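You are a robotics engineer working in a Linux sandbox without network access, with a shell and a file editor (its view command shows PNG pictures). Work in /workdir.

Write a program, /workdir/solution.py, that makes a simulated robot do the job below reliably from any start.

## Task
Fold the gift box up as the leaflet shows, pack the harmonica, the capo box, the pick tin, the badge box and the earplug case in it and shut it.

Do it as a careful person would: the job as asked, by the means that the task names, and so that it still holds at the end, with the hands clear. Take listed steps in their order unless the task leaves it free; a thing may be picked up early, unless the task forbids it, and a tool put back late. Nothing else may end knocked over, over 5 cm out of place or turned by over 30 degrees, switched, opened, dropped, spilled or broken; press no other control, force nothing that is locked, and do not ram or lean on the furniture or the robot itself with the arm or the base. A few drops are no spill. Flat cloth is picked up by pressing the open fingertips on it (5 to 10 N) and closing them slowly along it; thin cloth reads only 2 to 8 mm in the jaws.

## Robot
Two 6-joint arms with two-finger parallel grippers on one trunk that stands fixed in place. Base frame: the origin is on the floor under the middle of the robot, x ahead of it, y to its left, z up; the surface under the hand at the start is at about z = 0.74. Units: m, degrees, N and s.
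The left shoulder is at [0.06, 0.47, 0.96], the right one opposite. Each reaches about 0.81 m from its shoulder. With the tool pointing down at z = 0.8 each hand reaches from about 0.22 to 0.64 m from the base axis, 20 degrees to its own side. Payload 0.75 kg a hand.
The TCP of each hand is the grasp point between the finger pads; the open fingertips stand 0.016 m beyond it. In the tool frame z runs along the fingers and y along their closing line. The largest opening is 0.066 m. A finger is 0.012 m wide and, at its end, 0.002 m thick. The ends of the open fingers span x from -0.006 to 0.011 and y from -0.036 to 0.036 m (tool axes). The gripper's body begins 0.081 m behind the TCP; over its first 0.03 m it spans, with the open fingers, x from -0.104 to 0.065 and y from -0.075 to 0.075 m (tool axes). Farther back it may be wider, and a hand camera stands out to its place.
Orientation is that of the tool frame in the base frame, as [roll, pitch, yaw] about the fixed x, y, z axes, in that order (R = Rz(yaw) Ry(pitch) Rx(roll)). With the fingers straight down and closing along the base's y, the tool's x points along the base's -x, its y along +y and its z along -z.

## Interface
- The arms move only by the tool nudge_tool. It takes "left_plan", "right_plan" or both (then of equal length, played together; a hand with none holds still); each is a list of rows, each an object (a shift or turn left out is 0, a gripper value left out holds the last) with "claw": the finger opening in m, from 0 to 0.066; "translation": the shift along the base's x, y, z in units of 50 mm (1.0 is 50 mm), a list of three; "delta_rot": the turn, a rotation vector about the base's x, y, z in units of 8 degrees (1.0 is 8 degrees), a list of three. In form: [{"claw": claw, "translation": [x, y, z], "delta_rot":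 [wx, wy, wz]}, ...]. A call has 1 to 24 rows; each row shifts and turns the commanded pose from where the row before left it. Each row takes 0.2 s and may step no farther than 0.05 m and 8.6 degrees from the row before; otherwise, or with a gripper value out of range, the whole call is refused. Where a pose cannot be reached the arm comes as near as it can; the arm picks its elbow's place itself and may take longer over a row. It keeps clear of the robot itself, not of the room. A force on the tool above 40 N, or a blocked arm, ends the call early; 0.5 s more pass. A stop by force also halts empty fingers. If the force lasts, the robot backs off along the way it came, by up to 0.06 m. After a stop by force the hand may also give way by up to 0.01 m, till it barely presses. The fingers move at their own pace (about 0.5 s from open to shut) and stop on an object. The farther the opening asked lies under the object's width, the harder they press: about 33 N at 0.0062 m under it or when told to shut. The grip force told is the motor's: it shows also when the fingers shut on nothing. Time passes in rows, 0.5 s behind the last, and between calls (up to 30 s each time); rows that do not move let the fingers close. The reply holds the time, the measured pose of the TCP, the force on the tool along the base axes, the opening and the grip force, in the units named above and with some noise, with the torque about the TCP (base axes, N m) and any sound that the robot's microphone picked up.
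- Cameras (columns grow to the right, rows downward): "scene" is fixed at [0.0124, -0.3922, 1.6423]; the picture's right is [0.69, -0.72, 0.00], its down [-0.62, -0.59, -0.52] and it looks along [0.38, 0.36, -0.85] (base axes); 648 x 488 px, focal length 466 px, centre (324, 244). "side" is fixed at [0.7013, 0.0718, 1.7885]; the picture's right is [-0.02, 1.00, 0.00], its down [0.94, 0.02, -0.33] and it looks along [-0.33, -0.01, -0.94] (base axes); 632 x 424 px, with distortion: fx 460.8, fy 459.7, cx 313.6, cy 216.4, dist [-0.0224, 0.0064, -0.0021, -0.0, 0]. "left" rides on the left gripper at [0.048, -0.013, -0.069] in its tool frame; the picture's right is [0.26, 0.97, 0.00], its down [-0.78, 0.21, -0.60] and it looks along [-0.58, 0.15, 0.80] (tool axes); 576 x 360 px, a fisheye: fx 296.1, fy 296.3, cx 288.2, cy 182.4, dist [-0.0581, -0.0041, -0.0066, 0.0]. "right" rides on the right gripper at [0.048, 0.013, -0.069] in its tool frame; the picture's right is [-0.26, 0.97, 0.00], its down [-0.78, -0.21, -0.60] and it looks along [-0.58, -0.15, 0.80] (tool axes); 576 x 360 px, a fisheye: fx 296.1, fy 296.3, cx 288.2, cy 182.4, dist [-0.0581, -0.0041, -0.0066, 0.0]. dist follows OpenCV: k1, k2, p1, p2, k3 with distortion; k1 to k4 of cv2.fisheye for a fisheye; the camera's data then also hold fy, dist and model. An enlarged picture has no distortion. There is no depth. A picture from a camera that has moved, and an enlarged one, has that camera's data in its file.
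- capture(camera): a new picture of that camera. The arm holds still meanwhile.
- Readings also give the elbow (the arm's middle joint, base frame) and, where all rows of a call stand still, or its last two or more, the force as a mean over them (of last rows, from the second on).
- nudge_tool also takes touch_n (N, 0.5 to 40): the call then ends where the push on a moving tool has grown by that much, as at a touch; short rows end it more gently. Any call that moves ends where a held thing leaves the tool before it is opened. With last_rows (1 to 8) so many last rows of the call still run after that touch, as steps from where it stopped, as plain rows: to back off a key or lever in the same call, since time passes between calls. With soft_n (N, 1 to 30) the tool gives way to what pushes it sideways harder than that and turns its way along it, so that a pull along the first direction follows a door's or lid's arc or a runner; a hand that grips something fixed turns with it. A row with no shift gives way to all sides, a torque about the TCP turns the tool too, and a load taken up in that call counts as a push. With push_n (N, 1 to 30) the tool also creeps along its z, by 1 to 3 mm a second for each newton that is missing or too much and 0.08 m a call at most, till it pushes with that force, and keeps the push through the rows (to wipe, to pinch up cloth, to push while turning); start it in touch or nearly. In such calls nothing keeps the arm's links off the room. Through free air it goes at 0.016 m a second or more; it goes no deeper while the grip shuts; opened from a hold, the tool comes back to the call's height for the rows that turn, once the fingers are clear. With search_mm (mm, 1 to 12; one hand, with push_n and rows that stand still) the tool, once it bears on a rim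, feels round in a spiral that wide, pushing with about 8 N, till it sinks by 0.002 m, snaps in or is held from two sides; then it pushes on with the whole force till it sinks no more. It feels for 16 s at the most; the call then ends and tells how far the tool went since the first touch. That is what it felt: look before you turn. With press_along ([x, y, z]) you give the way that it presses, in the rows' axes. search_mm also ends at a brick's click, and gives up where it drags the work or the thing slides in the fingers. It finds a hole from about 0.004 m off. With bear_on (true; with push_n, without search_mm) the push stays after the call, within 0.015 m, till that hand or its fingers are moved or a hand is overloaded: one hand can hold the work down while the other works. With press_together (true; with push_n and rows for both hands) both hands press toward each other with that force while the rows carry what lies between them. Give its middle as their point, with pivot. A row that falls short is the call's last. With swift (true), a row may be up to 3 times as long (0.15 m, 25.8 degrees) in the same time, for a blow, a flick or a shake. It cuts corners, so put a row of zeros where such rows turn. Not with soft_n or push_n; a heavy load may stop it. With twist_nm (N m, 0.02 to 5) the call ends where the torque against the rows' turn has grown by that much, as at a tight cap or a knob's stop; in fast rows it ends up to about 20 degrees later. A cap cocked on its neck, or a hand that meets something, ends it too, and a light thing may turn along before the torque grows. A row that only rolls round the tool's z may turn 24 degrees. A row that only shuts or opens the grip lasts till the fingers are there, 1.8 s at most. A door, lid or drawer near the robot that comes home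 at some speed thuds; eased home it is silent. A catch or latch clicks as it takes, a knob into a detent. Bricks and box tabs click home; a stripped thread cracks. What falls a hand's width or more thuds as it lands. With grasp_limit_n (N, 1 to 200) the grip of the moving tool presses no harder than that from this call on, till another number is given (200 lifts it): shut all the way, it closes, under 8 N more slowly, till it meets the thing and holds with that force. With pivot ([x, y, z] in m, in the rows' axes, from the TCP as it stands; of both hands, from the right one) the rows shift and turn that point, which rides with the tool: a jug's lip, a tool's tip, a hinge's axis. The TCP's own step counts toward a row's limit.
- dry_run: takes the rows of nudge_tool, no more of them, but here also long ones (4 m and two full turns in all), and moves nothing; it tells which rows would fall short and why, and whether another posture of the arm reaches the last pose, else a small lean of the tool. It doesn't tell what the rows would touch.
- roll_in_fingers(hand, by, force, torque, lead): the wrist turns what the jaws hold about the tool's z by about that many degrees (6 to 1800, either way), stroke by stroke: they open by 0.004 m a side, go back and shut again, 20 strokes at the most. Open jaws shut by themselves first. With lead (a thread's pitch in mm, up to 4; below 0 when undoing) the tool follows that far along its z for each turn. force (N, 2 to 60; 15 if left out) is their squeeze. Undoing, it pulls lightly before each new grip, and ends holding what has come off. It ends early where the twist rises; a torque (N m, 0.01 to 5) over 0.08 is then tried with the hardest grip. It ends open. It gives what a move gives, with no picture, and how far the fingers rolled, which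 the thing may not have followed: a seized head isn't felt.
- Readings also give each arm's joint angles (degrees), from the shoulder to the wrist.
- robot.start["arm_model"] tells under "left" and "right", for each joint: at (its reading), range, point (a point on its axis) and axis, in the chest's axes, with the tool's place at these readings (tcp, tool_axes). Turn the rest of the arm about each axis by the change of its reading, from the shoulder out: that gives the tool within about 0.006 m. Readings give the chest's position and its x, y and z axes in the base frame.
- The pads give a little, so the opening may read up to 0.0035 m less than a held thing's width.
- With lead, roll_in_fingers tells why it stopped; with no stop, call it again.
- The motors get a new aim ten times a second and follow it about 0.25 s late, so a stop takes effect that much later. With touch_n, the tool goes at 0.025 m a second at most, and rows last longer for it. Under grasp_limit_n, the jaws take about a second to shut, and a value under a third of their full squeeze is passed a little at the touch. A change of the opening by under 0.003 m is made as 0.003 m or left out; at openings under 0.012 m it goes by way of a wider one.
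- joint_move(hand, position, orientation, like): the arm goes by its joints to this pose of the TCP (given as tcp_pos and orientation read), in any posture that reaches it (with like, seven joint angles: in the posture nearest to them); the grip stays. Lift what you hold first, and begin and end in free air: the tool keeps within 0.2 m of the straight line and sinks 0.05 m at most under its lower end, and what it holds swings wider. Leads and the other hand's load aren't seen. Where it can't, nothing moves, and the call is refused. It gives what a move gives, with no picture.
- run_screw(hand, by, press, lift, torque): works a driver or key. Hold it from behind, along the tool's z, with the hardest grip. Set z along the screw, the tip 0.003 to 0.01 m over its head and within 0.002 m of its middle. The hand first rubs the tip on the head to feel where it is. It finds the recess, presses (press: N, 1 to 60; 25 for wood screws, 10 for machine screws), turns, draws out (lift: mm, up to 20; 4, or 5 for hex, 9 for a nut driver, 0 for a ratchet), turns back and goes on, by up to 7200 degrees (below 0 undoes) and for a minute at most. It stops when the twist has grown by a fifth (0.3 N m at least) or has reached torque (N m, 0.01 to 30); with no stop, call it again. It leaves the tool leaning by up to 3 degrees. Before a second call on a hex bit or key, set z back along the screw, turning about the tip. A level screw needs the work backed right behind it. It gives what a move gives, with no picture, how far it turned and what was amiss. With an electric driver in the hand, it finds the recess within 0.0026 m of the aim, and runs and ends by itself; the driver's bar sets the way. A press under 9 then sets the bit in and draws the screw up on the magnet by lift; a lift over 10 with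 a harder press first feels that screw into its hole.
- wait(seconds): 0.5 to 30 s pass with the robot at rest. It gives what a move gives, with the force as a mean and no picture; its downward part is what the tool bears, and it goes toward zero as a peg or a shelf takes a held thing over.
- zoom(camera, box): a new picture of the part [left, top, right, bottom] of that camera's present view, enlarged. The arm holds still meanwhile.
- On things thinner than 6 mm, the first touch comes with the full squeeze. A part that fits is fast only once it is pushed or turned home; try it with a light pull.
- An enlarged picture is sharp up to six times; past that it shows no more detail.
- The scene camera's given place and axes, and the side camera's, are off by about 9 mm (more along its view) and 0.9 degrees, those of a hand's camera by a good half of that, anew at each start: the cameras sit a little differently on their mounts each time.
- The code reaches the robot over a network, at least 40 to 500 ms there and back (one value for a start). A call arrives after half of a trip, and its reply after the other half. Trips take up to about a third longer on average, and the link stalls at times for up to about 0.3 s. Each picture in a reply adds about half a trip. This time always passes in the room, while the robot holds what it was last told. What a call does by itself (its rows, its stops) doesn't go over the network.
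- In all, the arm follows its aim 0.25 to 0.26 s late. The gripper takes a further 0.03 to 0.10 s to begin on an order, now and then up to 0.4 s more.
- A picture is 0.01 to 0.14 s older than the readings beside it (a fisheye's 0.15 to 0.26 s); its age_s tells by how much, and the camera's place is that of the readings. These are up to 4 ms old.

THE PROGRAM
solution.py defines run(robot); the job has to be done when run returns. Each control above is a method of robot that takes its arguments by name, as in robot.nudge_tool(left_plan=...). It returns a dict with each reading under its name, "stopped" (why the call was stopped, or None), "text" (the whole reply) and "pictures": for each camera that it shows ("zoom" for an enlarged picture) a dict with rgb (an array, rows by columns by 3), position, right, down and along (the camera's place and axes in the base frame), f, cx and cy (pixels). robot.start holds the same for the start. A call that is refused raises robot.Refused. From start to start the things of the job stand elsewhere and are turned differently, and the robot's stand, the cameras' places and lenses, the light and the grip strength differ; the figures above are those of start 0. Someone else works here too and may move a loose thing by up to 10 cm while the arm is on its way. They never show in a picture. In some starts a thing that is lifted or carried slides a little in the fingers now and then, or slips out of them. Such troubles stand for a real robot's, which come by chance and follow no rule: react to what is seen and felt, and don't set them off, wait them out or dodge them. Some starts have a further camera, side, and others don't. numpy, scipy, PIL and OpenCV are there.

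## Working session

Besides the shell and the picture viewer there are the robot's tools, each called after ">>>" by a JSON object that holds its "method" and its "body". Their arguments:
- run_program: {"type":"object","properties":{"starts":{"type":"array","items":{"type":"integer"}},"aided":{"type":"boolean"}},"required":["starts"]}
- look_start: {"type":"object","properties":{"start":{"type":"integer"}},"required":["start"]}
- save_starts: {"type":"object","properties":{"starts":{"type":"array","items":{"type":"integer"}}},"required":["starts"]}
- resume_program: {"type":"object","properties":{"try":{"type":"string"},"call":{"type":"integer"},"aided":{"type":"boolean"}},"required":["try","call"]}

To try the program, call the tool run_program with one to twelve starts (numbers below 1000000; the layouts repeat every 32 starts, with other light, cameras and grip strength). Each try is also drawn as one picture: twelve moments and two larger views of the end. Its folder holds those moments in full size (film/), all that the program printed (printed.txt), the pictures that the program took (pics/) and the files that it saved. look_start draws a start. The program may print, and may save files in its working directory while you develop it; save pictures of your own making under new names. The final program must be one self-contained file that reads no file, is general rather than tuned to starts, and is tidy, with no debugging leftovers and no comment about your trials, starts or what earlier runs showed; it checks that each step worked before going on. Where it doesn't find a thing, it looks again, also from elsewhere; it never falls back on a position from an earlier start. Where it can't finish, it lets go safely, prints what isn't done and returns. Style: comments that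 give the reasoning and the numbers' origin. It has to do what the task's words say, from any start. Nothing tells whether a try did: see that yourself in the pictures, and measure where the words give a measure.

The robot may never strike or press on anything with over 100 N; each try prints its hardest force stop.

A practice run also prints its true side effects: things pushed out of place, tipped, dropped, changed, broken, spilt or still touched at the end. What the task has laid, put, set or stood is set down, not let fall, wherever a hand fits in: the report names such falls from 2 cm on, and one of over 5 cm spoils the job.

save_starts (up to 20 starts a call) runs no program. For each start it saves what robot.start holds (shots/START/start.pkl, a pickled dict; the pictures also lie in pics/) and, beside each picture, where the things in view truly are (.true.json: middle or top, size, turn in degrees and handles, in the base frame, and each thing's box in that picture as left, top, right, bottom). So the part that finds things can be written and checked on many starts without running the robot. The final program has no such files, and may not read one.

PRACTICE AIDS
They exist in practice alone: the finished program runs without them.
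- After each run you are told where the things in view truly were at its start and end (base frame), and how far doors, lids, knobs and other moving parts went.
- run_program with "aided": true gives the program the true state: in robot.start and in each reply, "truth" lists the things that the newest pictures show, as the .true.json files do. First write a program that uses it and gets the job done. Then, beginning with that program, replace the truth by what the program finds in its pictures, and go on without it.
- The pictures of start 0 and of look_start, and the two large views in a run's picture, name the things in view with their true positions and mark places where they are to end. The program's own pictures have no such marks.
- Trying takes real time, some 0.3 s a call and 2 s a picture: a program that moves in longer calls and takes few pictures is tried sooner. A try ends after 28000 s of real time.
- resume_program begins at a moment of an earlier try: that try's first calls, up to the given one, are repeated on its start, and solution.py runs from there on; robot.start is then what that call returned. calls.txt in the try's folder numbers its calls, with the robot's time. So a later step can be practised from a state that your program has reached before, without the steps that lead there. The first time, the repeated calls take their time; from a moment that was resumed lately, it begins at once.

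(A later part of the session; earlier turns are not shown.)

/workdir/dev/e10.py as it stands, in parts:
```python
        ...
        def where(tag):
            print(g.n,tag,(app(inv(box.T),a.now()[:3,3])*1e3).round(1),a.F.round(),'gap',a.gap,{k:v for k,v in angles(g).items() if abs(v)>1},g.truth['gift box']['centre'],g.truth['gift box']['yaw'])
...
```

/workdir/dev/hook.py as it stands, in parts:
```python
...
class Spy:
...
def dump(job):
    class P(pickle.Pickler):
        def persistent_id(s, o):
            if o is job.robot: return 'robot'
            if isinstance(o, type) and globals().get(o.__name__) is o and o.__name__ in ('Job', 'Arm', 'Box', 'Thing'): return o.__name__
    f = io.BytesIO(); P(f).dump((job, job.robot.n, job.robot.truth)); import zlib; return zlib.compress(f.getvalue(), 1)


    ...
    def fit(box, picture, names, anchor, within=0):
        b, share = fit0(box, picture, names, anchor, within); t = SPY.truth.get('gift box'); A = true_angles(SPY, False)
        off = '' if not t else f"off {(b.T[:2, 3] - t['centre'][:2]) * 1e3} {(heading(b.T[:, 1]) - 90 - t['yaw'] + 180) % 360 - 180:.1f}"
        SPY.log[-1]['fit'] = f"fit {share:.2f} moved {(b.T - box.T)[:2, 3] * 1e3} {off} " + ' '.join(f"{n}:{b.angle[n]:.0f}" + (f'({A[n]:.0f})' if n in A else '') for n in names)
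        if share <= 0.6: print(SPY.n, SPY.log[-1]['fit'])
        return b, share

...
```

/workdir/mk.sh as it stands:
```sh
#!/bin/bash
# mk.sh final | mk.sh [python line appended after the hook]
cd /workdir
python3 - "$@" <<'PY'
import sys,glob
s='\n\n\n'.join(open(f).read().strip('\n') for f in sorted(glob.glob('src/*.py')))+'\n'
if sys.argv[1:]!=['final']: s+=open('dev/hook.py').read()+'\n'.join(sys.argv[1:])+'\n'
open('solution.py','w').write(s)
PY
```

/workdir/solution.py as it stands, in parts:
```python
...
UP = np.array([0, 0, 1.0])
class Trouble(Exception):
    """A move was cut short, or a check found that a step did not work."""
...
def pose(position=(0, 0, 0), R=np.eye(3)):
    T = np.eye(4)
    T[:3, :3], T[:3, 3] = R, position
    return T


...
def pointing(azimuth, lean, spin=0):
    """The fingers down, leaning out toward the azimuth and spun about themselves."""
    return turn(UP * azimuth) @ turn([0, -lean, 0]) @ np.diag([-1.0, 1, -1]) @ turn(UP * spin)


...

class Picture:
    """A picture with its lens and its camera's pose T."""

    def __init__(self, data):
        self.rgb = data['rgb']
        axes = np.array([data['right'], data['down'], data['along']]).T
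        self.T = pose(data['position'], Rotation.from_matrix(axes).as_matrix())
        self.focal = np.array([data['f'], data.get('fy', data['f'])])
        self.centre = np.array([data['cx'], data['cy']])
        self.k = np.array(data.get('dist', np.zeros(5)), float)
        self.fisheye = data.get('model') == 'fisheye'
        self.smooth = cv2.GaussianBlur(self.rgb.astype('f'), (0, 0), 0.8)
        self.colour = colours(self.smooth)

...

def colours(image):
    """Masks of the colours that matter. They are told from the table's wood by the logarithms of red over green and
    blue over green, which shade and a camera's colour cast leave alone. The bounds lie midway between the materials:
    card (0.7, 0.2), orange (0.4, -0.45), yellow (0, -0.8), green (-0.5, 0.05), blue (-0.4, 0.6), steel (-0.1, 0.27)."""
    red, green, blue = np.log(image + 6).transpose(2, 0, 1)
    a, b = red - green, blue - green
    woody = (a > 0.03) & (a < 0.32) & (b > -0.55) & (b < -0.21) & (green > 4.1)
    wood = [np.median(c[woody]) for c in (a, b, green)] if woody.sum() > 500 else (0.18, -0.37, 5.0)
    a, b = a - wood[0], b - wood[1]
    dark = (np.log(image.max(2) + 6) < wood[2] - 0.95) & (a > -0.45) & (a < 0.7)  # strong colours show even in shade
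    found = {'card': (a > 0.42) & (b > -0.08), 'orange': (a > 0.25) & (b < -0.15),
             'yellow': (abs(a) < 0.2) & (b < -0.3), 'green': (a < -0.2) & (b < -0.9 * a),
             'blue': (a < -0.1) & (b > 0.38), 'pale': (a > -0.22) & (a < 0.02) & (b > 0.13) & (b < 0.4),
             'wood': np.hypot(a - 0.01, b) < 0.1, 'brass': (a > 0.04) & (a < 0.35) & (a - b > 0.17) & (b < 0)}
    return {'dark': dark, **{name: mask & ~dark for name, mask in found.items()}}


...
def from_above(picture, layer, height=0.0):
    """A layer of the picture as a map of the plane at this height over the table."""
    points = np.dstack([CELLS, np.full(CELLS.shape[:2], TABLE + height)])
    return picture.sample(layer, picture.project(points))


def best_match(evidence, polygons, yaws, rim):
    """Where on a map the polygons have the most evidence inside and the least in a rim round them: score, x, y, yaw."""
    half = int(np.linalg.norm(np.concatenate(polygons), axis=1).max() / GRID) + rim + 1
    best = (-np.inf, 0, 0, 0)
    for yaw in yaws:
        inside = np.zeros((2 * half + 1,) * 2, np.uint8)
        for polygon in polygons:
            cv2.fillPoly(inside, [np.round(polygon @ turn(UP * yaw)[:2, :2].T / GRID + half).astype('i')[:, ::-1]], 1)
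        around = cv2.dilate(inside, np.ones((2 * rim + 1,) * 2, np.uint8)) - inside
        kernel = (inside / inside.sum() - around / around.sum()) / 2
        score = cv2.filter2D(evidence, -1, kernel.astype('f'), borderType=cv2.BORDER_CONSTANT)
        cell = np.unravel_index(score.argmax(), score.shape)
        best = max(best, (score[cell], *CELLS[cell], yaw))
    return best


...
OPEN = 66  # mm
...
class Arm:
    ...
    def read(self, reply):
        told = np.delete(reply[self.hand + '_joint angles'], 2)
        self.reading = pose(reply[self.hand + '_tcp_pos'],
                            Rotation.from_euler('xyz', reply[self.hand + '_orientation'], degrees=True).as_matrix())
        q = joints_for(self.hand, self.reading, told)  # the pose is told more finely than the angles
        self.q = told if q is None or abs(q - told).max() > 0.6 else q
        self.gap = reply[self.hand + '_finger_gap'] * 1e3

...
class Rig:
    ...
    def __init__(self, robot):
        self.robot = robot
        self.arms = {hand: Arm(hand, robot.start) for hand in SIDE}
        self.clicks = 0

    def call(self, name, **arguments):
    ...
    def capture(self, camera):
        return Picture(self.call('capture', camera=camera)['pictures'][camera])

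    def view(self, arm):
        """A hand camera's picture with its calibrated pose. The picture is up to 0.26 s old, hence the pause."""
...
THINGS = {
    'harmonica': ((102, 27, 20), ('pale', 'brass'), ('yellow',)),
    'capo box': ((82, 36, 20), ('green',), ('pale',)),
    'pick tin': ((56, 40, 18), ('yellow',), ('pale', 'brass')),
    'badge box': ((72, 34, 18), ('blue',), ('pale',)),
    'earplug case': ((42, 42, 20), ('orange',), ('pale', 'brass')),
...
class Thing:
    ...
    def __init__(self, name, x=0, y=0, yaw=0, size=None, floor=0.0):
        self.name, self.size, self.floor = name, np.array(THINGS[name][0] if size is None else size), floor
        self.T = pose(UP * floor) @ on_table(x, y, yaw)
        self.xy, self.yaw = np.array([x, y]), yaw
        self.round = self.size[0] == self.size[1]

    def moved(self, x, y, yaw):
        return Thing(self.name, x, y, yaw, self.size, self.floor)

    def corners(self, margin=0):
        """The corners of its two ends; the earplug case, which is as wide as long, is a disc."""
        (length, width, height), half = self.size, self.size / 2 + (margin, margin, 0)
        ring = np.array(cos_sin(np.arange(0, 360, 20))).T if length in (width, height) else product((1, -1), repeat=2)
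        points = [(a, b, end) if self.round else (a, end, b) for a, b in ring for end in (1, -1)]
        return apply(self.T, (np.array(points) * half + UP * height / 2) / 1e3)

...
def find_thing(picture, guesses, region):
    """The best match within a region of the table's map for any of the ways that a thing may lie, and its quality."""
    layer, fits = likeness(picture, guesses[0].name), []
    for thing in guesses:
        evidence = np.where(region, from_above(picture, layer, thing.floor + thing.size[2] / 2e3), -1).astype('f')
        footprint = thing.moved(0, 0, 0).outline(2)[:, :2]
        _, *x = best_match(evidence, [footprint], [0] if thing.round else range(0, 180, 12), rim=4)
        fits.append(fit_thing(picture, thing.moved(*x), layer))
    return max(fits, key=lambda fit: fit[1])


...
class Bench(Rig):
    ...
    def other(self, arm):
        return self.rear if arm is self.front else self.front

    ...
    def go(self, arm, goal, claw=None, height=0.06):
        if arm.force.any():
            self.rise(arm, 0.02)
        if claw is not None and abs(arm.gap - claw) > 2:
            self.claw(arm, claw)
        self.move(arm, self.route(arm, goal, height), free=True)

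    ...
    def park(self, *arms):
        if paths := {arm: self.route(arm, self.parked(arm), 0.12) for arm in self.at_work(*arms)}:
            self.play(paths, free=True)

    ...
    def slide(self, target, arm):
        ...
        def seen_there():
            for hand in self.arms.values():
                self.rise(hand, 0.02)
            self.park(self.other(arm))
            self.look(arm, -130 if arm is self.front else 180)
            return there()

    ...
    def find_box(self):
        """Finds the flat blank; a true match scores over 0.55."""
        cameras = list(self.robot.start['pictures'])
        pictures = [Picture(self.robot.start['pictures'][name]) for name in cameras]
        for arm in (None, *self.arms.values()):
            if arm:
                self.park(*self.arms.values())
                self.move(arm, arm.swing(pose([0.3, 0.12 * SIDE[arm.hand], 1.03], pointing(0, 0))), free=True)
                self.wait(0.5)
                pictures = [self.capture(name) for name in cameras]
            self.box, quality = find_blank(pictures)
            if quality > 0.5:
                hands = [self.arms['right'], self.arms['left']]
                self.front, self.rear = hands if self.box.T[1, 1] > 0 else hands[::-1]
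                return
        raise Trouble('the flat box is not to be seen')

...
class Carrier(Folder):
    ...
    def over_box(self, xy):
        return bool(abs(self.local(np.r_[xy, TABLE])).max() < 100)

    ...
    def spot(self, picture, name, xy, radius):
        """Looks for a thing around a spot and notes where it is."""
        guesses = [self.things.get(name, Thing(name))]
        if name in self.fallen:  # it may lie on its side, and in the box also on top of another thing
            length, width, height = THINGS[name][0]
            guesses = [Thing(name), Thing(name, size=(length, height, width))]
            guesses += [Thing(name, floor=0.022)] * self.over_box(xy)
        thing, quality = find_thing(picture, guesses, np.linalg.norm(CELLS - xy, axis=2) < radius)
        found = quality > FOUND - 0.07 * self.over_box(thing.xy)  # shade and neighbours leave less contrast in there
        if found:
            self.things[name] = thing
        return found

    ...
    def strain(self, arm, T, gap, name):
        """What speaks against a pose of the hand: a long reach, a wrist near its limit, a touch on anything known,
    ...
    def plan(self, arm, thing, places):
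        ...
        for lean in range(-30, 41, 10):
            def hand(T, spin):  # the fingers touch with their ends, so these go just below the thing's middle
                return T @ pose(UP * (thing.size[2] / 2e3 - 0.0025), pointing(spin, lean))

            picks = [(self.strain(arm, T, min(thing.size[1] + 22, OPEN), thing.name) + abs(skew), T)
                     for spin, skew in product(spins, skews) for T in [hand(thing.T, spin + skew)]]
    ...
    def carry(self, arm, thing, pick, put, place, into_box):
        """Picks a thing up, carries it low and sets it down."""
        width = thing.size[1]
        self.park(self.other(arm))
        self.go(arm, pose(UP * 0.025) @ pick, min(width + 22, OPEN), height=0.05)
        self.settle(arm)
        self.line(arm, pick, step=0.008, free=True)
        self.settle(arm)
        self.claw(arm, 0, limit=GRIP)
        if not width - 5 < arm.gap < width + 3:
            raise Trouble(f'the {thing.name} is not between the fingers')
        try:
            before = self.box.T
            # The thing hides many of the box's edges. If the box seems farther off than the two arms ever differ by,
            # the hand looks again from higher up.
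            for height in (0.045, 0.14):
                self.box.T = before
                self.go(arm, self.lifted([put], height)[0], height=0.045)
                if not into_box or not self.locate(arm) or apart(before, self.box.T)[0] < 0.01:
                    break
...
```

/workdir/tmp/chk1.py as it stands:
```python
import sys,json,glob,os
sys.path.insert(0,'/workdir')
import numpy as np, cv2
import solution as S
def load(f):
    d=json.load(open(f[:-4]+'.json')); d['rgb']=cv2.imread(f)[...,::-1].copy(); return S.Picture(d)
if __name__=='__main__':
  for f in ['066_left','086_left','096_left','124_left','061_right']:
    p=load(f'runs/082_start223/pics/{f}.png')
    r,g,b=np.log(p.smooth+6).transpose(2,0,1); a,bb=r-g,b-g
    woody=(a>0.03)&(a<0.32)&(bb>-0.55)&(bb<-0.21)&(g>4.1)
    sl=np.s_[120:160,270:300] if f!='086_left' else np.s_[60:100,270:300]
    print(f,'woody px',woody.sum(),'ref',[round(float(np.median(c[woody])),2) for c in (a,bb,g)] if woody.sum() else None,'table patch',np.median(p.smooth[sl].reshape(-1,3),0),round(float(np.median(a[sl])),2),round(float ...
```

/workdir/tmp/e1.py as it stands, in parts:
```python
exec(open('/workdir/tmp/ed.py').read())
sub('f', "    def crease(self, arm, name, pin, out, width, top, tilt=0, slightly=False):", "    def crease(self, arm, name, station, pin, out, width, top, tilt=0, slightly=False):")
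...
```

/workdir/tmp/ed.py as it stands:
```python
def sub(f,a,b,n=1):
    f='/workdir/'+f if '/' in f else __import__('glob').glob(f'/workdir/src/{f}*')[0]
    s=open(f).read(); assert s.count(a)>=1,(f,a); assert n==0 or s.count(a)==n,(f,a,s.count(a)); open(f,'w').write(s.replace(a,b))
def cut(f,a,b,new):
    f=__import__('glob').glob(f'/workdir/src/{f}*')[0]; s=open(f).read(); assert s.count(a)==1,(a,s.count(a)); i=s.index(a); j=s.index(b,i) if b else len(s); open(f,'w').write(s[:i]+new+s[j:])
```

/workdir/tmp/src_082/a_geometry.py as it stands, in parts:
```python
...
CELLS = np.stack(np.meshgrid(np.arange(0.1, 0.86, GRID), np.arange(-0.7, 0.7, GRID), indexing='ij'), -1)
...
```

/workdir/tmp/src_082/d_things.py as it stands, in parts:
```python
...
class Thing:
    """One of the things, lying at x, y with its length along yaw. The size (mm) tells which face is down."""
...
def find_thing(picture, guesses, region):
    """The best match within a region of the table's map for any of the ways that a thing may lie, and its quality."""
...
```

```bash
cd /workdir && cat dev/mock2.py
```

```text
"""Kinematic stand-in: python3 dev/mock2.py START... (runs solution.py with vision patched out)"""
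import sys,pickle,json,glob,os,numpy as np
exec(open('/workdir/dev/geom.py').read()+open('/workdir/dev/kin.py').read()+open('/workdir/dev/shape.py').read())
SAG=np.array([0,0.17,0.08,0.9,0.5,0]); PLAY=np.array([0.21,1.1,0.54,0.12,0.37,0.26])
EDGE=[254,270,218,256,182,162,262,228,262,208,260,198,208,264,266,224,282,258,210,204,218,262,202,215,252,280,274,156,278,202,252,274]
FAST=os.environ.get('FAST')
def frames():
    f=sys._getframe(1)
    while f: yield f; f=f.f_back
def local(fn,var):
    return next((f.f_locals.get(var) for f in frames() if f.f_code.co_name==fn),None)
class Mock:
    class Refused(Exception): pass
    def __init__(s,n):
        s.start=pickle.load(open(f'/workdir/shots/{n}/start.pkl','rb')); s.T=T={}
        for f in glob.glob(f'/workdir/shots/{n}/pics/*.true.json'):
            for t in json.load(open(f))['things']: T[t['name']]=t
        s.q={};s.cmd={};s.s={};s.gap={};s.t=0;s.n=0;s.pics=0;s.low=[];s.worst={}
        for h in ('left','right'):
            q=np.delete(s.start[h+'_joint angles'],2); s.q[h]=q; s.s[h]=q-SAG*gravity(h,q); s.cmd[h]=fk(h,s.s[h]); s.gap[h]=0.066
    def adopt(s,job):
        for h,a in job.arms.items(): s.gap[h]=a.gap/1e3; s.cmd[h]=a.command; s.q[h]=a.q; s.s[h]=a.q-SAG*gravity(h,a.q)
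    def reply(s,text=''):
        s.n+=1; r={'stopped':None,'text':text,'pictures':{},'time':s.t}
        for h,q in s.q.items():
            T=fk(h,q); r.update({h+'_tcp_pos':T[:3,3].tolist(),h+'_orientation':Rot.from_matrix(T[:3,:3]).as_euler('xyz',degrees=True).tolist(),h+'_joint angles':np.insert(q,2,0).tolist(),h+'_finger_gap':s.gap[h],h+'_contact_force':[0,0,0]})
        return r
    def grip(s,w,names):
        if 'claw' in names and 'strokes' in names and w<0.045:
            a=s.job.box.angle[local('strokes','name')]; return (local('strokes','width')+5 if a<8 else 45 if a<20 or local('strokes','slightly') else 20)/1e3
        if 'claw' in names and w==0:
            if 'carry' in names and 'go' not in names: return local('carry','width')/1e3-0.001
            if 'go' not in names: return 0.003
        if 'roll' in names and w==0.006: return 0.009
        return w
    def nudge_tool(s,left_plan=None,right_plan=None,**kw):
        names=[f.f_code.co_name for f in frames()]; job=s.job
        where='/'.join([n for n in names if n not in ('call','play','move','line','attempt','action','nudge_tool','<lambda>','frames','run','<module>','<listcomp>','main')][::-1][:3])
        for i in range(len(left_plan or right_plan)):
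          for h,P in (('left',left_plan),('right',right_plan)):
            for row in (P or [])[i:i+1]:
                t=np.array(row.get('translation',[0,0,0]))*0.05; w=np.array(row.get('delta_rot',[0,0,0]))*8
                assert np.linalg.norm(t)<=0.05 and np.linalg.norm(w)<=8.6 and len(P)<=24
                C=s.cmd[h]=pose(s.cmd[h][:3,3]+t,rv(w)@s.cmd[h][:3,:3]); qc=ik(h,C,s.q[h])
                assert qc is not None, 'mock: out of reach '+where
                s.s[h]=np.clip(s.s[h],qc-PLAY,qc+PLAY); s.q[h]=s.s[h]+SAG*gravity(h,s.q[h])
                if 'claw' in row: s.gap[h]=s.grip(row['claw'],names)
                P=np.concatenate([v[0] for k,v in arm_parts(h,s.q[h],s.gap[h]).items()]); P=P[P[:,2]<0.768]
                if len(P) and not {'bring','drag'}&set(names): s.low.append(job.local(P)[::3,:2])
          found={}
          Q={h:job.arms[h].aim if job.arms[h].force.any() and not P_ else q for (h,q),P_ in zip(s.q.items(),(left_plan,right_plan))}
          if not FAST: found={k:v*1e3 for k,v in {**clearances(Q,s.gap),**s.boxgaps(Q)}.items() if v<(0.03 if k[0]=='L' else 0.008)}
          for h,q in s.q.items():
              if abs(q[4])<12: found[h+' q5']=abs(q[4])
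              r=np.linalg.norm(fk(h,q,True)[2][4]-SH[h])
              if r>0.565: found[h+' r']=-r*1e3
          for k,v in found.items(): d=s.worst.setdefault(where,{}); d[k]=min(d.get(k,99),round(v))
        s.t+=0.5+0.2*len(left_plan or right_plan); return s.reply('heard: click, click' if 'press_home' in names and 'claw' in names and not job.clicks else '')
    def boxgaps(s,Q):
        G=s.G; out={}
        if not s.job.box: return out
        parts={h:arm_parts(h,Q[h],s.gap[h]) for h in s.q}
        for n,F in s.job.box.frames().items():
            P=G['PRISMS'][n][0]
            if abs(F[2,2])>0.999 and F[2,3]<0.745: continue
            for h in s.q:
                for a,(A,r) in parts[h].items():
                    if a not in ('finger','upper'): out[f'{h[0]}{a}-{n}']=(app(inv(F),A)@P[:,:3].T-P[:,3]).max(1).min()-r
        return out
    def wait(s,seconds): s.t+=seconds; return s.reply()
    def capture(s,camera): s.n+=1; s.pics+=1; return {'text':'','stopped':None,'pictures':{camera:s.start['pictures'][camera]}}
def main(n):
    m=Mock(n); G={}; exec(compile(open('/workdir/solution.py').read(),'solution.py','exec'),G); m.G=G; Job=G['Job']; t=m.T['gift box']
    def calib(self):
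        self.box=G['Box'].lying(*t['centre'][:2],t['yaw']); self.park(*self.arms.values()); self.wood[:]=(G['CELLS'][...,0]>EDGE[n]/1e3)&(abs(G['CELLS'][...,1])<0.59)&(G['CELLS'][...,0]<0.72); self.wood[(G["CELLS"][...,0]>0.62)&(abs(G["CELLS"][...,1])<0.27)]=-1
    def spot(self,picture,name,xy,radius,**k):
        if name not in self.things:
            i=m.T.get(name,{'centre':[0.5,0.45],'yaw':0})
            if np.linalg.norm(xy-i['centre'][:2])>radius: return False
            self.things[name]=G['Thing'](name,*i['centre'][:2],i['yaw'])
        return True
    def locate(self,arm,*names,**k): self.wait(0.5); m.pics+=1; self.box.angle['lid']+=3*(self.box.angle['lid']==88); return True
    def view(self,arm):
        self.wait(0.5); m.pics+=1; return PIC
    PIC=G['Picture'](m.start['pictures']['left']); PIC.colour['wood'][:]=False
    Job.note_table=lambda *a:0; Job.calibrate_arms=calib; Job.spot=spot; Job.locate=locate; Job.view=view; G['QUIET']=True
    plan0,pull0=Job.plan,Job.pull
    def plan(self,arm,thing,places):
        r=plan0(self,arm,thing,places)
        if places: print(f'{thing.name[:4]}{">box" if len(places)==3 else ""}:{r[0]:.0f}',end=' ')
        return r
    Job.plan=plan; Job.pull=lambda *a:(print('PULL',end=' '),pull0(*a))
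    os.chdir('/workdir/tmp'); print(n,end=' '); G['run'](m); print('   calls',m.n,'pics',m.pics,'time',round(m.t))
    for k,v in m.worst.items():
        if not FAST or min(v.values())<-580: print('    ',k,v)
    if m.low: np.save('low.npy',np.concatenate(m.low))
if __name__=='__main__':
    for n in sys.argv[1:]: main(int(n))
```

```bash
cd /workdir && cat > tmp/chk5.py <<'EOF'
import sys; sys.path.insert(0,'/workdir/tmp')
from chk1 import *
for k in ('810','825','840','857','871','886','903','918','933','948'):
    p=load(f'runs/082_start212/pics/{k}_right.png')
    out=[]
    for size in ((102,27,20),(102,20,27)):
        t,q=S.find_thing(p,[S.Thing('harmonica',size=size)],np.ones(S.CELLS.shape[:2],bool)); out.append(f'{size}: {q:.2f} at {t.xy.round(3)}')
    print(k,*out)
EOF
python3 tmp/chk5.py; sed -n 80,200p dev/hook.py
```

```text
810 (102, 27, 20): 0.85 at [ 0.533 -0.386] (102, 20, 27): 0.84 at [ 0.532 -0.385]
825 (102, 27, 20): 0.84 at [ 0.5   -0.333] (102, 20, 27): 0.85 at [ 0.497 -0.335]
840 (102, 27, 20): 0.80 at [ 0.498 -0.333] (102, 20, 27): 0.82 at [ 0.495 -0.335]
857 (102, 27, 20): 0.80 at [ 0.493 -0.331] (102, 20, 27): 0.81 at [ 0.492 -0.331]
871 (102, 27, 20): 0.83 at [ 0.491 -0.331] (102, 20, 27): 0.84 at [ 0.489 -0.33 ]
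886 (102, 27, 20): 0.83 at [ 0.489 -0.331] (102, 20, 27): 0.83 at [ 0.486 -0.332]
903 (102, 27, 20): 0.82 at [ 0.486 -0.331] (102, 20, 27): 0.68 at [ 0.488 -0.322]
918 (102, 27, 20): 0.83 at [ 0.485 -0.329] (102, 20, 27): 0.85 at [ 0.483 -0.329]
933 (102, 27, 20): 0.84 at [ 0.484 -0.329] (102, 20, 27): 0.84 at [ 0.482 -0.329]
948 (102, 27, 20): 0.83 at [ 0.484 -0.329] (102, 20, 27): 0.83 at [ 0.481 -0.329]
        off = '' if not t else f"off {(b.T[:2, 3] - t['centre'][:2]) * 1e3} {(heading(b.T[:, 1]) - 90 - t['yaw'] + 180) % 360 - 180:.1f}"
        SPY.log[-1]['fit'] = f"fit {share:.2f} moved {(b.T - box.T)[:2, 3] * 1e3} {off} " + ' '.join(f"{n}:{b.angle[n]:.0f}" + (f'({A[n]:.0f})' if n in A else '') for n in names)
        if share <= 0.6: print(SPY.n, SPY.log[-1]['fit'])
        return b, share

    def find(picture, guesses, *a, **k):
        name = guesses[0].name
        thing, q = find0(picture, guesses, *a, **k); t = SPY.truth.get(name)
        off = '' if not t else f"off {(thing.xy - t['centre'][:2]) * 1e3} {(thing.yaw - t['yaw'] + 90) % 180 - 90:.0f}"
        SPY.log[-1]['fit'] = SPY.log[-1].get('fit', '') + f" | {name} {q:.2f} " + (f"{thing.xy * 1e3} {off}" if q > 0.3 else '')
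        return thing, q
    globals().update(fit_box=fit, find_thing=find)


def run(robot):
    global SPY
    SPY = spy = Spy(robot); spy_on(); states = {}
    if RESUME:
        saved = pickle.load(open(f'/workdir/runs/{RESUME[0]}/states.pkl', 'rb')); first = RESUME[1]
        job = load(saved[first][1], spy)
        if type(robot).__name__ == 'Mock': robot.adopt(job)
    else:
        job, first = Job(spy), 0
    if type(robot).__name__ == 'Mock': robot.job = job
    try:
        for i, (what, step) in enumerate(job.steps()):
            if first <= i < (RESUME[2] if RESUME and len(RESUME) > 2 else globals().get('LAST', 99)):
                states[i] = (spy.n, dump(job)); QUIET or print(f'[{i}@{spy.n}]', end=' ')
                step()
        states[i + 1] = (spy.n, dump(job))
        print('DONE', spy.n)
    except Trouble as e:
        print('TROUBLE', what, spy.n, e)
    except Exception:
        print(traceback.format_exc()[-900:])
    finally:
        pickle.dump(states, open('states.pkl', 'wb')); pickle.dump(spy.log, open('log.pkl', 'wb'))
```

```bash
cd /workdir && cp solution.py tmp/old082.py && python3 - <<'EOF'
exec(open('/workdir/tmp/ed.py').read())
sub('a','''    """A picture with its lens and its camera's pose T."""

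    def __init__(self, data):''','''    """A picture with its lens and its camera's pose T. The gains are the camera's white balance."""

    def __init__(self, data, gains=1):''')
sub('a',"self.smooth = cv2.GaussianBlur(self.rgb.astype('f'), (0, 0), 0.8)","self.smooth = cv2.GaussianBlur((self.rgb * gains).astype('f'), (0, 0), 0.8)")
sub('a','''    blue over green, which shade and a camera's colour cast leave alone. The bounds lie midway between the materials:
    card (0.7, 0.2), orange (0.4, -0.45), yellow (0, -0.8), green (-0.5, 0.05), blue (-0.4, 0.6), steel (-0.1, 0.27)."""''',
'''    blue over green, which shade and exposure leave alone. The bounds lie midway between the materials: card (0.7, 0.2),
    orange (0.4, -0.45), yellow (0, -0.8), green (-0.5, 0.05), blue (-0.4, 0.6), steel (-0.1, 0.27)."""''')
sub('a',"if woody.sum() > 500 else (0.18, -0.37, 5.0)","if woody.sum() > 500 else (*WOOD[::2], 5.0)")
sub('a','''class Picture:
''','''WOOD = np.array([0.17, 0, -0.35])  # the table's colour in an average camera: logarithms of its channels over green


class Picture:
''')
sub('a','''def best_match(''','''def white_balance(picture):
    """The gains that take a camera's colour cast out, from a wide view of the table. Spots on it are wood unless they
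    are dark, burnt out, as red as card or as pale as paper."""
    spots = from_above(picture, picture.smooth)[(abs(CELLS - (0.48, 0)) < (0.22, 0.5)).all(2)]
    tint = np.log((spots + 6) / (spots[:, 1:2] + 6))
    wood = (spots[:, 1] > 0.55 * np.percentile(spots[:, 1], 95)) & (spots.max(1) < 250)
    wood &= (tint[:, 0] < 0.56) & (tint[:, 2] < -0.1)
    return np.exp(WOOD - np.median(tint[wood], 0)) if wood.sum() > 2000 else 1


def best_match(''')
sub('b','''        self.clicks = 0
''','''        self.gains = {camera: white_balance(Picture(data)) for camera, data in robot.start['pictures'].items()}
        self.clicks = 0
''')
sub('b',"['pictures'][camera])\n\n    def view","['pictures'][camera], self.gains[camera])\n\n    def view")
sub('e',"Picture(self.robot.start['pictures'][name]) for","Picture(self.robot.start['pictures'][name], self.gains[name]) for")

sub('d','''        self.round = self.size[0] == self.size[1]
''','''        self.round = self.size[0] == self.size[1]
        self.opening = min(self.size[1:].max() + 22, OPEN)  # of the fingers that come for it, whichever face is down
''')
sub('d','''    def corners(self, margin=0):''','''    def tipped(self):
        return Thing(self.name, *self.xy, self.yaw, self.size[[0, 2, 1]], self.floor)

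    def fills(self, gap):
        """Whether the fingers may be holding it across its width; their pads give by up to 3.5 mm."""
        return -5 < gap - self.size[1] < 3

    def corners(self, margin=0):''')
sub('d','''    """The best match within a region of the table's map for any of the ways that a thing may lie, and its quality."""''',
'''    """The best match within a region of the table's map for any of the ways that a thing may lie, and its quality.
    A slanting view barely tells these ways apart, so the first holds unless another is clearly better."""''')
sub('d',"return max(fits, key=lambda fit: fit[1])","return max(fits, key=lambda fit: fit[1] + 0.05 * (fit is fits[0]))")
sub('g','''            length, width, height = THINGS[name][0]
            guesses = [Thing(name), Thing(name, size=(length, height, width))]
            guesses += [Thing(name, floor=0.022)] * self.over_box(xy)
''','''            guesses = [Thing(name), Thing(name).tipped()] + [Thing(name, floor=0.022)] * self.over_box(xy)
''')
sub('g','''            def hand(T, spin):  # the fingers touch with their ends, so these go just below the thing's middle
                return T @ pose(UP * (thing.size[2] / 2e3 - 0.0025), pointing(spin, lean))

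            picks = [(self.strain(arm, T, min(thing.size[1] + 22, OPEN), thing.name) + abs(skew), T)''','''            def hand(T, spin):  # the fingers touch with their ends, so these go just below a flat thing's middle
                return T @ pose(UP * (thing.size.min() / 2e3 - 0.0025), pointing(spin, lean))

            picks = [(self.strain(arm, T, thing.opening, thing.name) + abs(skew), T)''')
sub('g','''        width = thing.size[1]
        self.park(self.other(arm))
        self.go(arm, pose(UP * 0.025) @ pick, min(width + 22, OPEN), height=0.05)''','''        self.park(self.other(arm))
        self.go(arm, pose(UP * 0.025) @ pick, thing.opening, height=0.05)''')
sub('g','''        if not width - 5 < arm.gap < width + 3:
            raise Trouble(f'the {thing.name} is not between the fingers')
''','''        if not thing.fills(arm.gap) and thing.tipped().fills(arm.gap):
            # The fingers tell better than a picture which face is down. But they may just have caught a corner, so
            # a thing that is not known to have fallen gets a second look first.
            thing = thing.tipped() if thing.name in self.fallen else thing
            self.fallen.add(thing.name)
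        if not thing.fills(arm.gap):
            raise Trouble(f'the {thing.name} is not between the fingers')
        width = thing.size[1]
''')
EOF
./mk.sh final && awk 'length>120' solution.py; ls runs/082_start223/pics | head -5
cat > tmp/chk6.py <<'EOF'
import sys,json,glob,pickle,importlib.util
sys.path.insert(0,'/workdir'); sys.path.insert(0,'/workdir/tmp')
import numpy as np, cv2
import solution as N, old082 as O
np.set_printoptions(suppress=True,linewidth=160,precision=2)
def data(f):
    d=json.load(open(f[:-4]+'.json')); d['rgb']=cv2.imread(f)[...,::-1].copy(); return d
if __name__=='__main__':
  for run,cam,ks in (('082_start223','left',('066','076','086','096','105','115','124')),('082_start223','right',('061','081')),('080_start203','left',None),('082_start222','right',None)):
    fs=sorted(glob.glob(f'runs/{run}/pics/*_{cam}.png')); g=N.white_balance(N.Picture(data(fs[0]))); print(run,cam,fs[0][-13:],g)
    for f in ([f'runs/{run}/pics/{k}_{cam}.png' for k in ks] if ks else fs[8:11]):
        d=data(f); line=f[-13:-4]
        for M,p in ((O,O.Picture(d)),(N,N.Picture(d,g))):
            line+='  |'+' '.join(f"{n[:3]} {M.find_thing(p,[M.Thing(n)],np.ones(M.CELLS.shape[:2],bool))[1]:.2f}" for n in M.THINGS)
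        print(line)
EOF
python3 tmp/chk6.py
```

```text
000_left.json
000_left.png
000_right.json
000_right.png
000_scene.json
082_start223 left /000_left.png [0.81 1.   1.13]
/066_left  |har 0.51 cap 0.29 pic 0.28 bad 0.30 ear 0.48  |har 0.00 cap 0.26 pic 0.29 bad 0.88 ear 0.87
/076_left  |har 0.52 cap 0.50 pic 0.21 bad 0.20 ear 0.16  |har 0.48 cap 0.42 pic 0.21 bad 0.44 ear 0.16
/086_left  |har 0.00 cap 0.28 pic 0.27 bad 0.28 ear 0.48  |har 0.47 cap 0.29 pic 0.28 bad 0.29 ear 0.90
/096_left  |har 0.54 cap 0.25 pic 0.00 bad 0.33 ear 0.48  |har 0.43 cap 0.20 pic 0.24 bad 0.82 ear 0.78
/105_left  |har 0.44 cap 0.24 pic 0.24 bad 0.26 ear 0.40  |har 0.27 cap 0.27 pic 0.28 bad 0.62 ear 0.48
/115_left  |har 0.54 cap 0.26 pic 0.27 bad 0.22 ear 0.24  |har 0.24 cap 0.47 pic 0.27 bad 0.00 ear 0.25
/124_left  |har 0.54 cap 0.55 pic 0.40 bad 0.27 ear 0.45  |har 0.52 cap 0.39 pic 0.82 bad 0.82 ear 0.86
082_start223 right 000_right.png [1.04 1.   0.97]
061_right  |har 0.74 cap 0.93 pic 0.90 bad 0.31 ear 0.23  |har 0.73 cap 0.93 pic 0.90 bad 0.31 ear 0.23
081_right  |har 0.78 cap 0.94 pic 0.31 bad 0.31 ear 0.25  |har 0.78 cap 0.94 pic 0.31 bad 0.31 ear 0.25
080_start203 left /000_left.png [1.   1.   1.02]
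/065_left  |har 0.34 cap 0.20 pic 0.29 bad 0.76 ear 0.55  |har 0.34 cap 0.21 pic 0.29 bad 0.76 ear 0.55
/443_left  |har 0.49 cap 0.70 pic 0.71 bad 0.29 ear 0.23  |har 0.49 cap 0.70 pic 0.71 bad 0.23 ear 0.26
/453_left  |har 0.48 cap 0.70 pic 0.72 bad 0.23 ear 0.23  |har 0.47 cap 0.70 pic 0.72 bad 0.21 ear 0.25
082_start222 right 000_right.png [1.1  1.   0.89]
061_right  |har 0.64 cap 0.93 pic 0.39 bad 0.30 ear 0.25  |har 0.63 cap 0.93 pic 0.40 bad 0.30 ear 0.25
071_right  |har 0.26 cap 0.46 pic 0.84 bad 0.28 ear 0.74  |har 0.24 cap 0.46 pic 0.84 bad 0.29 ear 0.60
081_right  |har 0.58 cap 0.00 pic 0.84 bad 0.25 ear 0.27  |har 0.58 cap 0.00 pic 0.85 bad 0.25 ear 0.25
```

```bash
cd /workdir && cat > tmp/chk7.py <<'EOF'
import sys; sys.path.insert(0,'/workdir/tmp')
from chk6 import *
PAL={'wood':(200,170,120),'card':(200,0,0),'brass':(120,90,0),'orange':(255,130,0),'yellow':(255,255,0),'green':(0,180,0),'blue':(0,0,255),'pale':(255,255,255),'dark':(0,0,0)}
def paint(p):
    m=np.full(p.rgb.shape,128,np.uint8); m[...,0]=150; m[...,1]=0
    for k,c in PAL.items(): m[p.colour[k]]=c
    return np.vstack([p.rgb,m])
if __name__=='__main__':
    ims=[]
    for a in sys.argv[1:]:
        f=a; cam=f[:-4].split('_')[-1]; g=N.white_balance(N.Picture(data(f.rsplit('/',1)[0]+f'/000_{cam}.png'))); p=N.Picture(data(f),g); ims.append(paint(p))
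        print(f,np.round(g,2),' '.join(f"{n[:3]} {N.find_thing(p,[N.Thing(n)],np.ones(N.CELLS.shape[:2],bool))[1]:.2f}" for n in N.THINGS))
    cv2.imwrite('tmp/a.png',cv2.resize(np.hstack(ims)[...,::-1],None,fx=0.8,fy=0.8,interpolation=cv2.INTER_AREA))
EOF
python3 tmp/chk7.py runs/080_start203/pics/065_left.png shots/5010/pics/000_left.png runs/082_start223/pics/096_left.png
```

```text
runs/080_start203/pics/065_left.png [1.   1.   1.02] har 0.34 cap 0.21 pic 0.29 bad 0.76 ear 0.55
shots/5010/pics/000_left.png [1.02 1.   0.99] har 0.34 cap 0.88 pic 0.22 bad 0.68 ear 0.18
runs/082_start223/pics/096_left.png [0.81 1.   1.13] har 0.43 cap 0.20 pic 0.24 bad 0.82 ear 0.78
```

View /workdir/tmp/a.png

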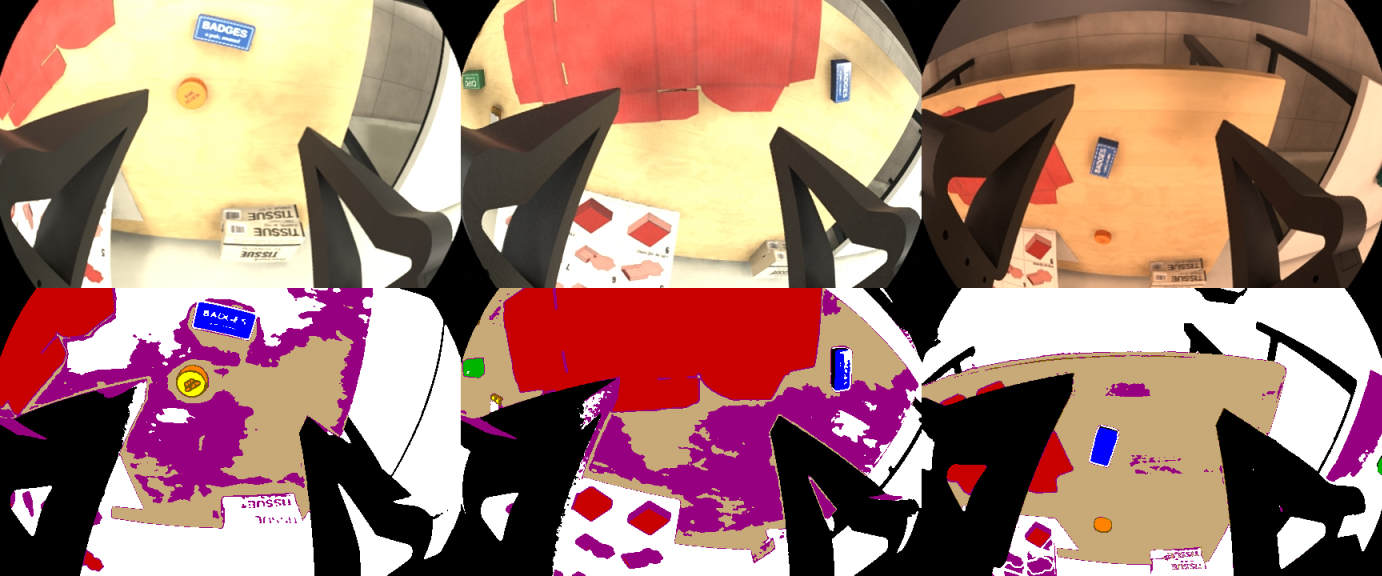

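```bash
cd /workdir && cp solution.py tmp/mid083.py && python3 - <<'EOF'
exec(open('/workdir/tmp/ed.py').read())
sub('a',"self.colour = colours(self.smooth)","self.colour = colours(self.smooth, self.rgb[..., 0] > 250)")
sub('a',"def colours(image):","def colours(image, burnt):")
sub('a','''    orange (0.4, -0.45), yellow (0, -0.8), green (-0.5, 0.05), blue (-0.4, 0.6), steel (-0.1, 0.27)."""''',
'''    orange (0.4, -0.45), yellow (0, -0.8), green (-0.5, 0.05), blue (-0.4, 0.6), steel (-0.1, 0.27). Where the red is
    burnt out, things look less red than they are, and wood fades toward white."""''')
cut('a',"    found = {'card'","    return {'dark'","""    table = (np.hypot(a - 0.01, b) < 0.1) | (burnt & (a < 0.05) & (b > -0.1) & (b < 0.22))
    found = {'card': (a > 0.42) & (b > -0.08), 'orange': (a > np.where(burnt, 0.11, 0.25)) & (b < -0.15),
             'yellow': (abs(a) < 0.2) & (b < -0.3), 'green': (a < -0.2) & (b < -0.9 * a),
             'blue': (a < -0.1) & (b > 0.38), 'pale': (a > -0.22) & (a < 0.02) & (b > 0.13) & (b < 0.4) & ~table,
             'wood': table, 'brass': (a > 0.04) & (a < 0.35) & (a - b > 0.17) & (b < 0)}
""")
EOF
./mk.sh final && awk 'length>120' solution.py; sed -n '/^def colours/,/^GRID/p' solution.py
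python3 tmp/chk7.py runs/080_start203/pics/065_left.png shots/5010/pics/000_left.png runs/082_start223/pics/096_left.png
cat > tmp/chk8.py <<'EOF'
import sys; sys.path.insert(0,'/workdir/tmp')
from chk6 import *
import mid083 as M0, random
from multiprocessing import Pool
def one(f):
    cam=f[:-4].split('_')[-1]; d=data(f); d0=data(f.rsplit('/',1)[0]+f'/000_{cam}.png'); out=[]
    p=N.Picture(d,N.white_balance(N.Picture(d0))); region=np.linalg.norm(N.CELLS-p.T[:2,3]-p.T[:2,2]*0.15,axis=2)<0.33
    base={n:N.find_thing(p,[N.Thing(n)],region) for n in N.THINGS}
    w=np.median(p.smooth[...,1][p.colour['wood']])
    for label,gain in (('x250',np.ones(3)*250/w),('x280',np.ones(3)*280/w),('warm',np.array([1.3,1,0.85])*185/w),('cold',np.array([0.8,1,1.25])),('dim',np.ones(3)*85/w)):
        mod=lambda x:dict(x,rgb=np.clip(x['rgb']*gain,0,255).astype(np.uint8))
        for v,M in (('mid',M0),('new',N)):
            if v=='mid' and label in('cold','dim'): continue
            q=M.Picture(mod(d),M.white_balance(M.Picture(mod(d0))))
            for n,(t,s) in base.items():
                t2,s2=M.find_thing(q,[M.Thing(n)],region); out.append((label,v,n,s,s2,np.linalg.norm(t.xy-t2.xy),f))
    return out
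if __name__=='__main__':
    fs=[]
    for n in (200,201,204,206,208,212,213,216,218,220):
        dd=glob.glob(f'runs/08[02]_start{n}')[0]; al=sorted(glob.glob(dd+'/pics/*.png'))
        fs+=[f for f in al if 58<int(f.split('/')[-1][:3])<72]
    R=sum(Pool(2).map(one,fs),[]); pickle.dump(R,open('tmp/w8.pkl','wb')); print(len(fs))
    for label in ('x250','x280','warm','cold','dim'):
        for v in ('mid','new'):
            line=f'{label} {v}: '
            for n in N.THINGS:
                A=np.array([r[3:6] for r in R if r[:3]==(label,v,n)])
                if len(A): T=A[A[:,0]>0.62]; line+=f"{n[:3]} {((T[:,1]>0.52)&(T[:,2]<0.01)).sum()}/{len(T)} med {np.median(T[:,1]):.2f} false {((A[:,1]>0.52)&(A[:,2]>0.02)).sum()} | "
            print(line)
EOF
time python3 tmp/chk8.py
```

```text
def colours(image, burnt):
    """Masks of the colours that matter. They are told from the table's wood by the logarithms of red over green and
    blue over green, which shade and exposure leave alone. The bounds lie midway between the materials: card (0.7, 0.2),
    orange (0.4, -0.45), yellow (0, -0.8), green (-0.5, 0.05), blue (-0.4, 0.6), steel (-0.1, 0.27). Where the red is
    burnt out, things look less red than they are, and wood fades toward white."""
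    red, green, blue = np.log(image + 6).transpose(2, 0, 1)
    a, b = red - green, blue - green
    woody = (a > 0.03) & (a < 0.32) & (b > -0.55) & (b < -0.21) & (green > 4.1)
    wood = [np.median(c[woody]) for c in (a, b, green)] if woody.sum() > 500 else (*WOOD[::2], 5.0)
    a, b = a - wood[0], b - wood[1]
    dark = (np.log(image.max(2) + 6) < wood[2] - 0.95) & (a > -0.45) & (a < 0.7)  # strong colours show even in shade
    table = (np.hypot(a - 0.01, b) < 0.1) | (burnt & (a < 0.05) & (b > -0.1) & (b < 0.22))
    found = {'card': (a > 0.42) & (b > -0.08), 'orange': (a > np.where(burnt, 0.11, 0.25)) & (b < -0.15),
             'yellow': (abs(a) < 0.2) & (b < -0.3), 'green': (a < -0.2) & (b < -0.9 * a),
             'blue': (a < -0.1) & (b > 0.38), 'pale': (a > -0.22) & (a < 0.02) & (b > 0.13) & (b < 0.4) & ~table,
             'wood': table, 'brass': (a > 0.04) & (a < 0.35) & (a - b > 0.17) & (b < 0)}
    return {'dark': dark, **{name: mask & ~dark for name, mask in found.items()}}


GRID = 0.002  # the cell of the maps of the table, which cover the arms' whole reach on it
runs/080_start203/pics/065_left.png [1.   1.   1.02] har 0.49 cap 0.22 pic 0.44 bad 0.88 ear 0.69
shots/5010/pics/000_left.png [1.02 1.   0.99] har 0.34 cap 0.88 pic 0.29 bad 0.75 ear 0.24
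runs/082_start223/pics/096_left.png [0.81 1.   1.13] har 0.43 cap 0.20 pic 0.24 bad 0.83 ear 0.80
29
x250 mid: har 7/13 med 0.59 false 1 | cap 10/11 med 0.69 false 0 | pic 12/14 med 0.68 false 0 | bad 8/8 med 0.81 false 1 | ear 7/9 med 0.72 false 0 | 
x250 new: har 11/13 med 0.64 false 1 | cap 11/11 med 0.84 false 0 | pic 13/14 med 0.85 false 0 | bad 8/8 med 0.85 false 2 | ear 9/9 med 0.79 false 0 | 
x280 mid: har 3/13 med 0.43 false 0 | cap 6/11 med 0.59 false 0 | pic 10/14 med 0.60 false 0 | bad 7/8 med 0.57 false 1 | ear 2/9 med 0.47 false 0 | 
x280 new: har 5/13 med 0.49 false 1 | cap 7/11 med 0.62 false 1 | pic 10/14 med 0.65 false 0 | bad 7/8 med 0.84 false 1 | ear 8/9 med 0.82 false 0 | 
warm mid: har 10/13 med 0.60 false 0 | cap 10/11 med 0.72 false 0 | pic 8/14 med 0.57 false 0 | bad 8/8 med 0.83 false 0 | ear 8/9 med 0.75 false 0 | 
warm new: har 10/13 med 0.65 false 0 | cap 11/11 med 0.87 false 2 | pic 10/14 med 0.63 false 0 | bad 8/8 med 0.85 false 0 | ear 9/9 med 0.79 false 0 | 
cold mid: 
cold new: har 13/13 med 0.74 false 0 | cap 11/11 med 0.90 false 0 | pic 14/14 med 0.89 false 0 | bad 8/8 med 0.87 false 0 | ear 9/9 med 0.89 false 0 | 
dim mid: 
dim new: har 13/13 med 0.73 false 0 | cap 11/11 med 0.90 false 0 | pic 14/14 med 0.89 false 0 | bad 8/8 med 0.87 false 0 | ear 9/9 med 0.90 false 0 | 
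real	1m52.822s
user	3m18.187s
sys	0m5.866s
```

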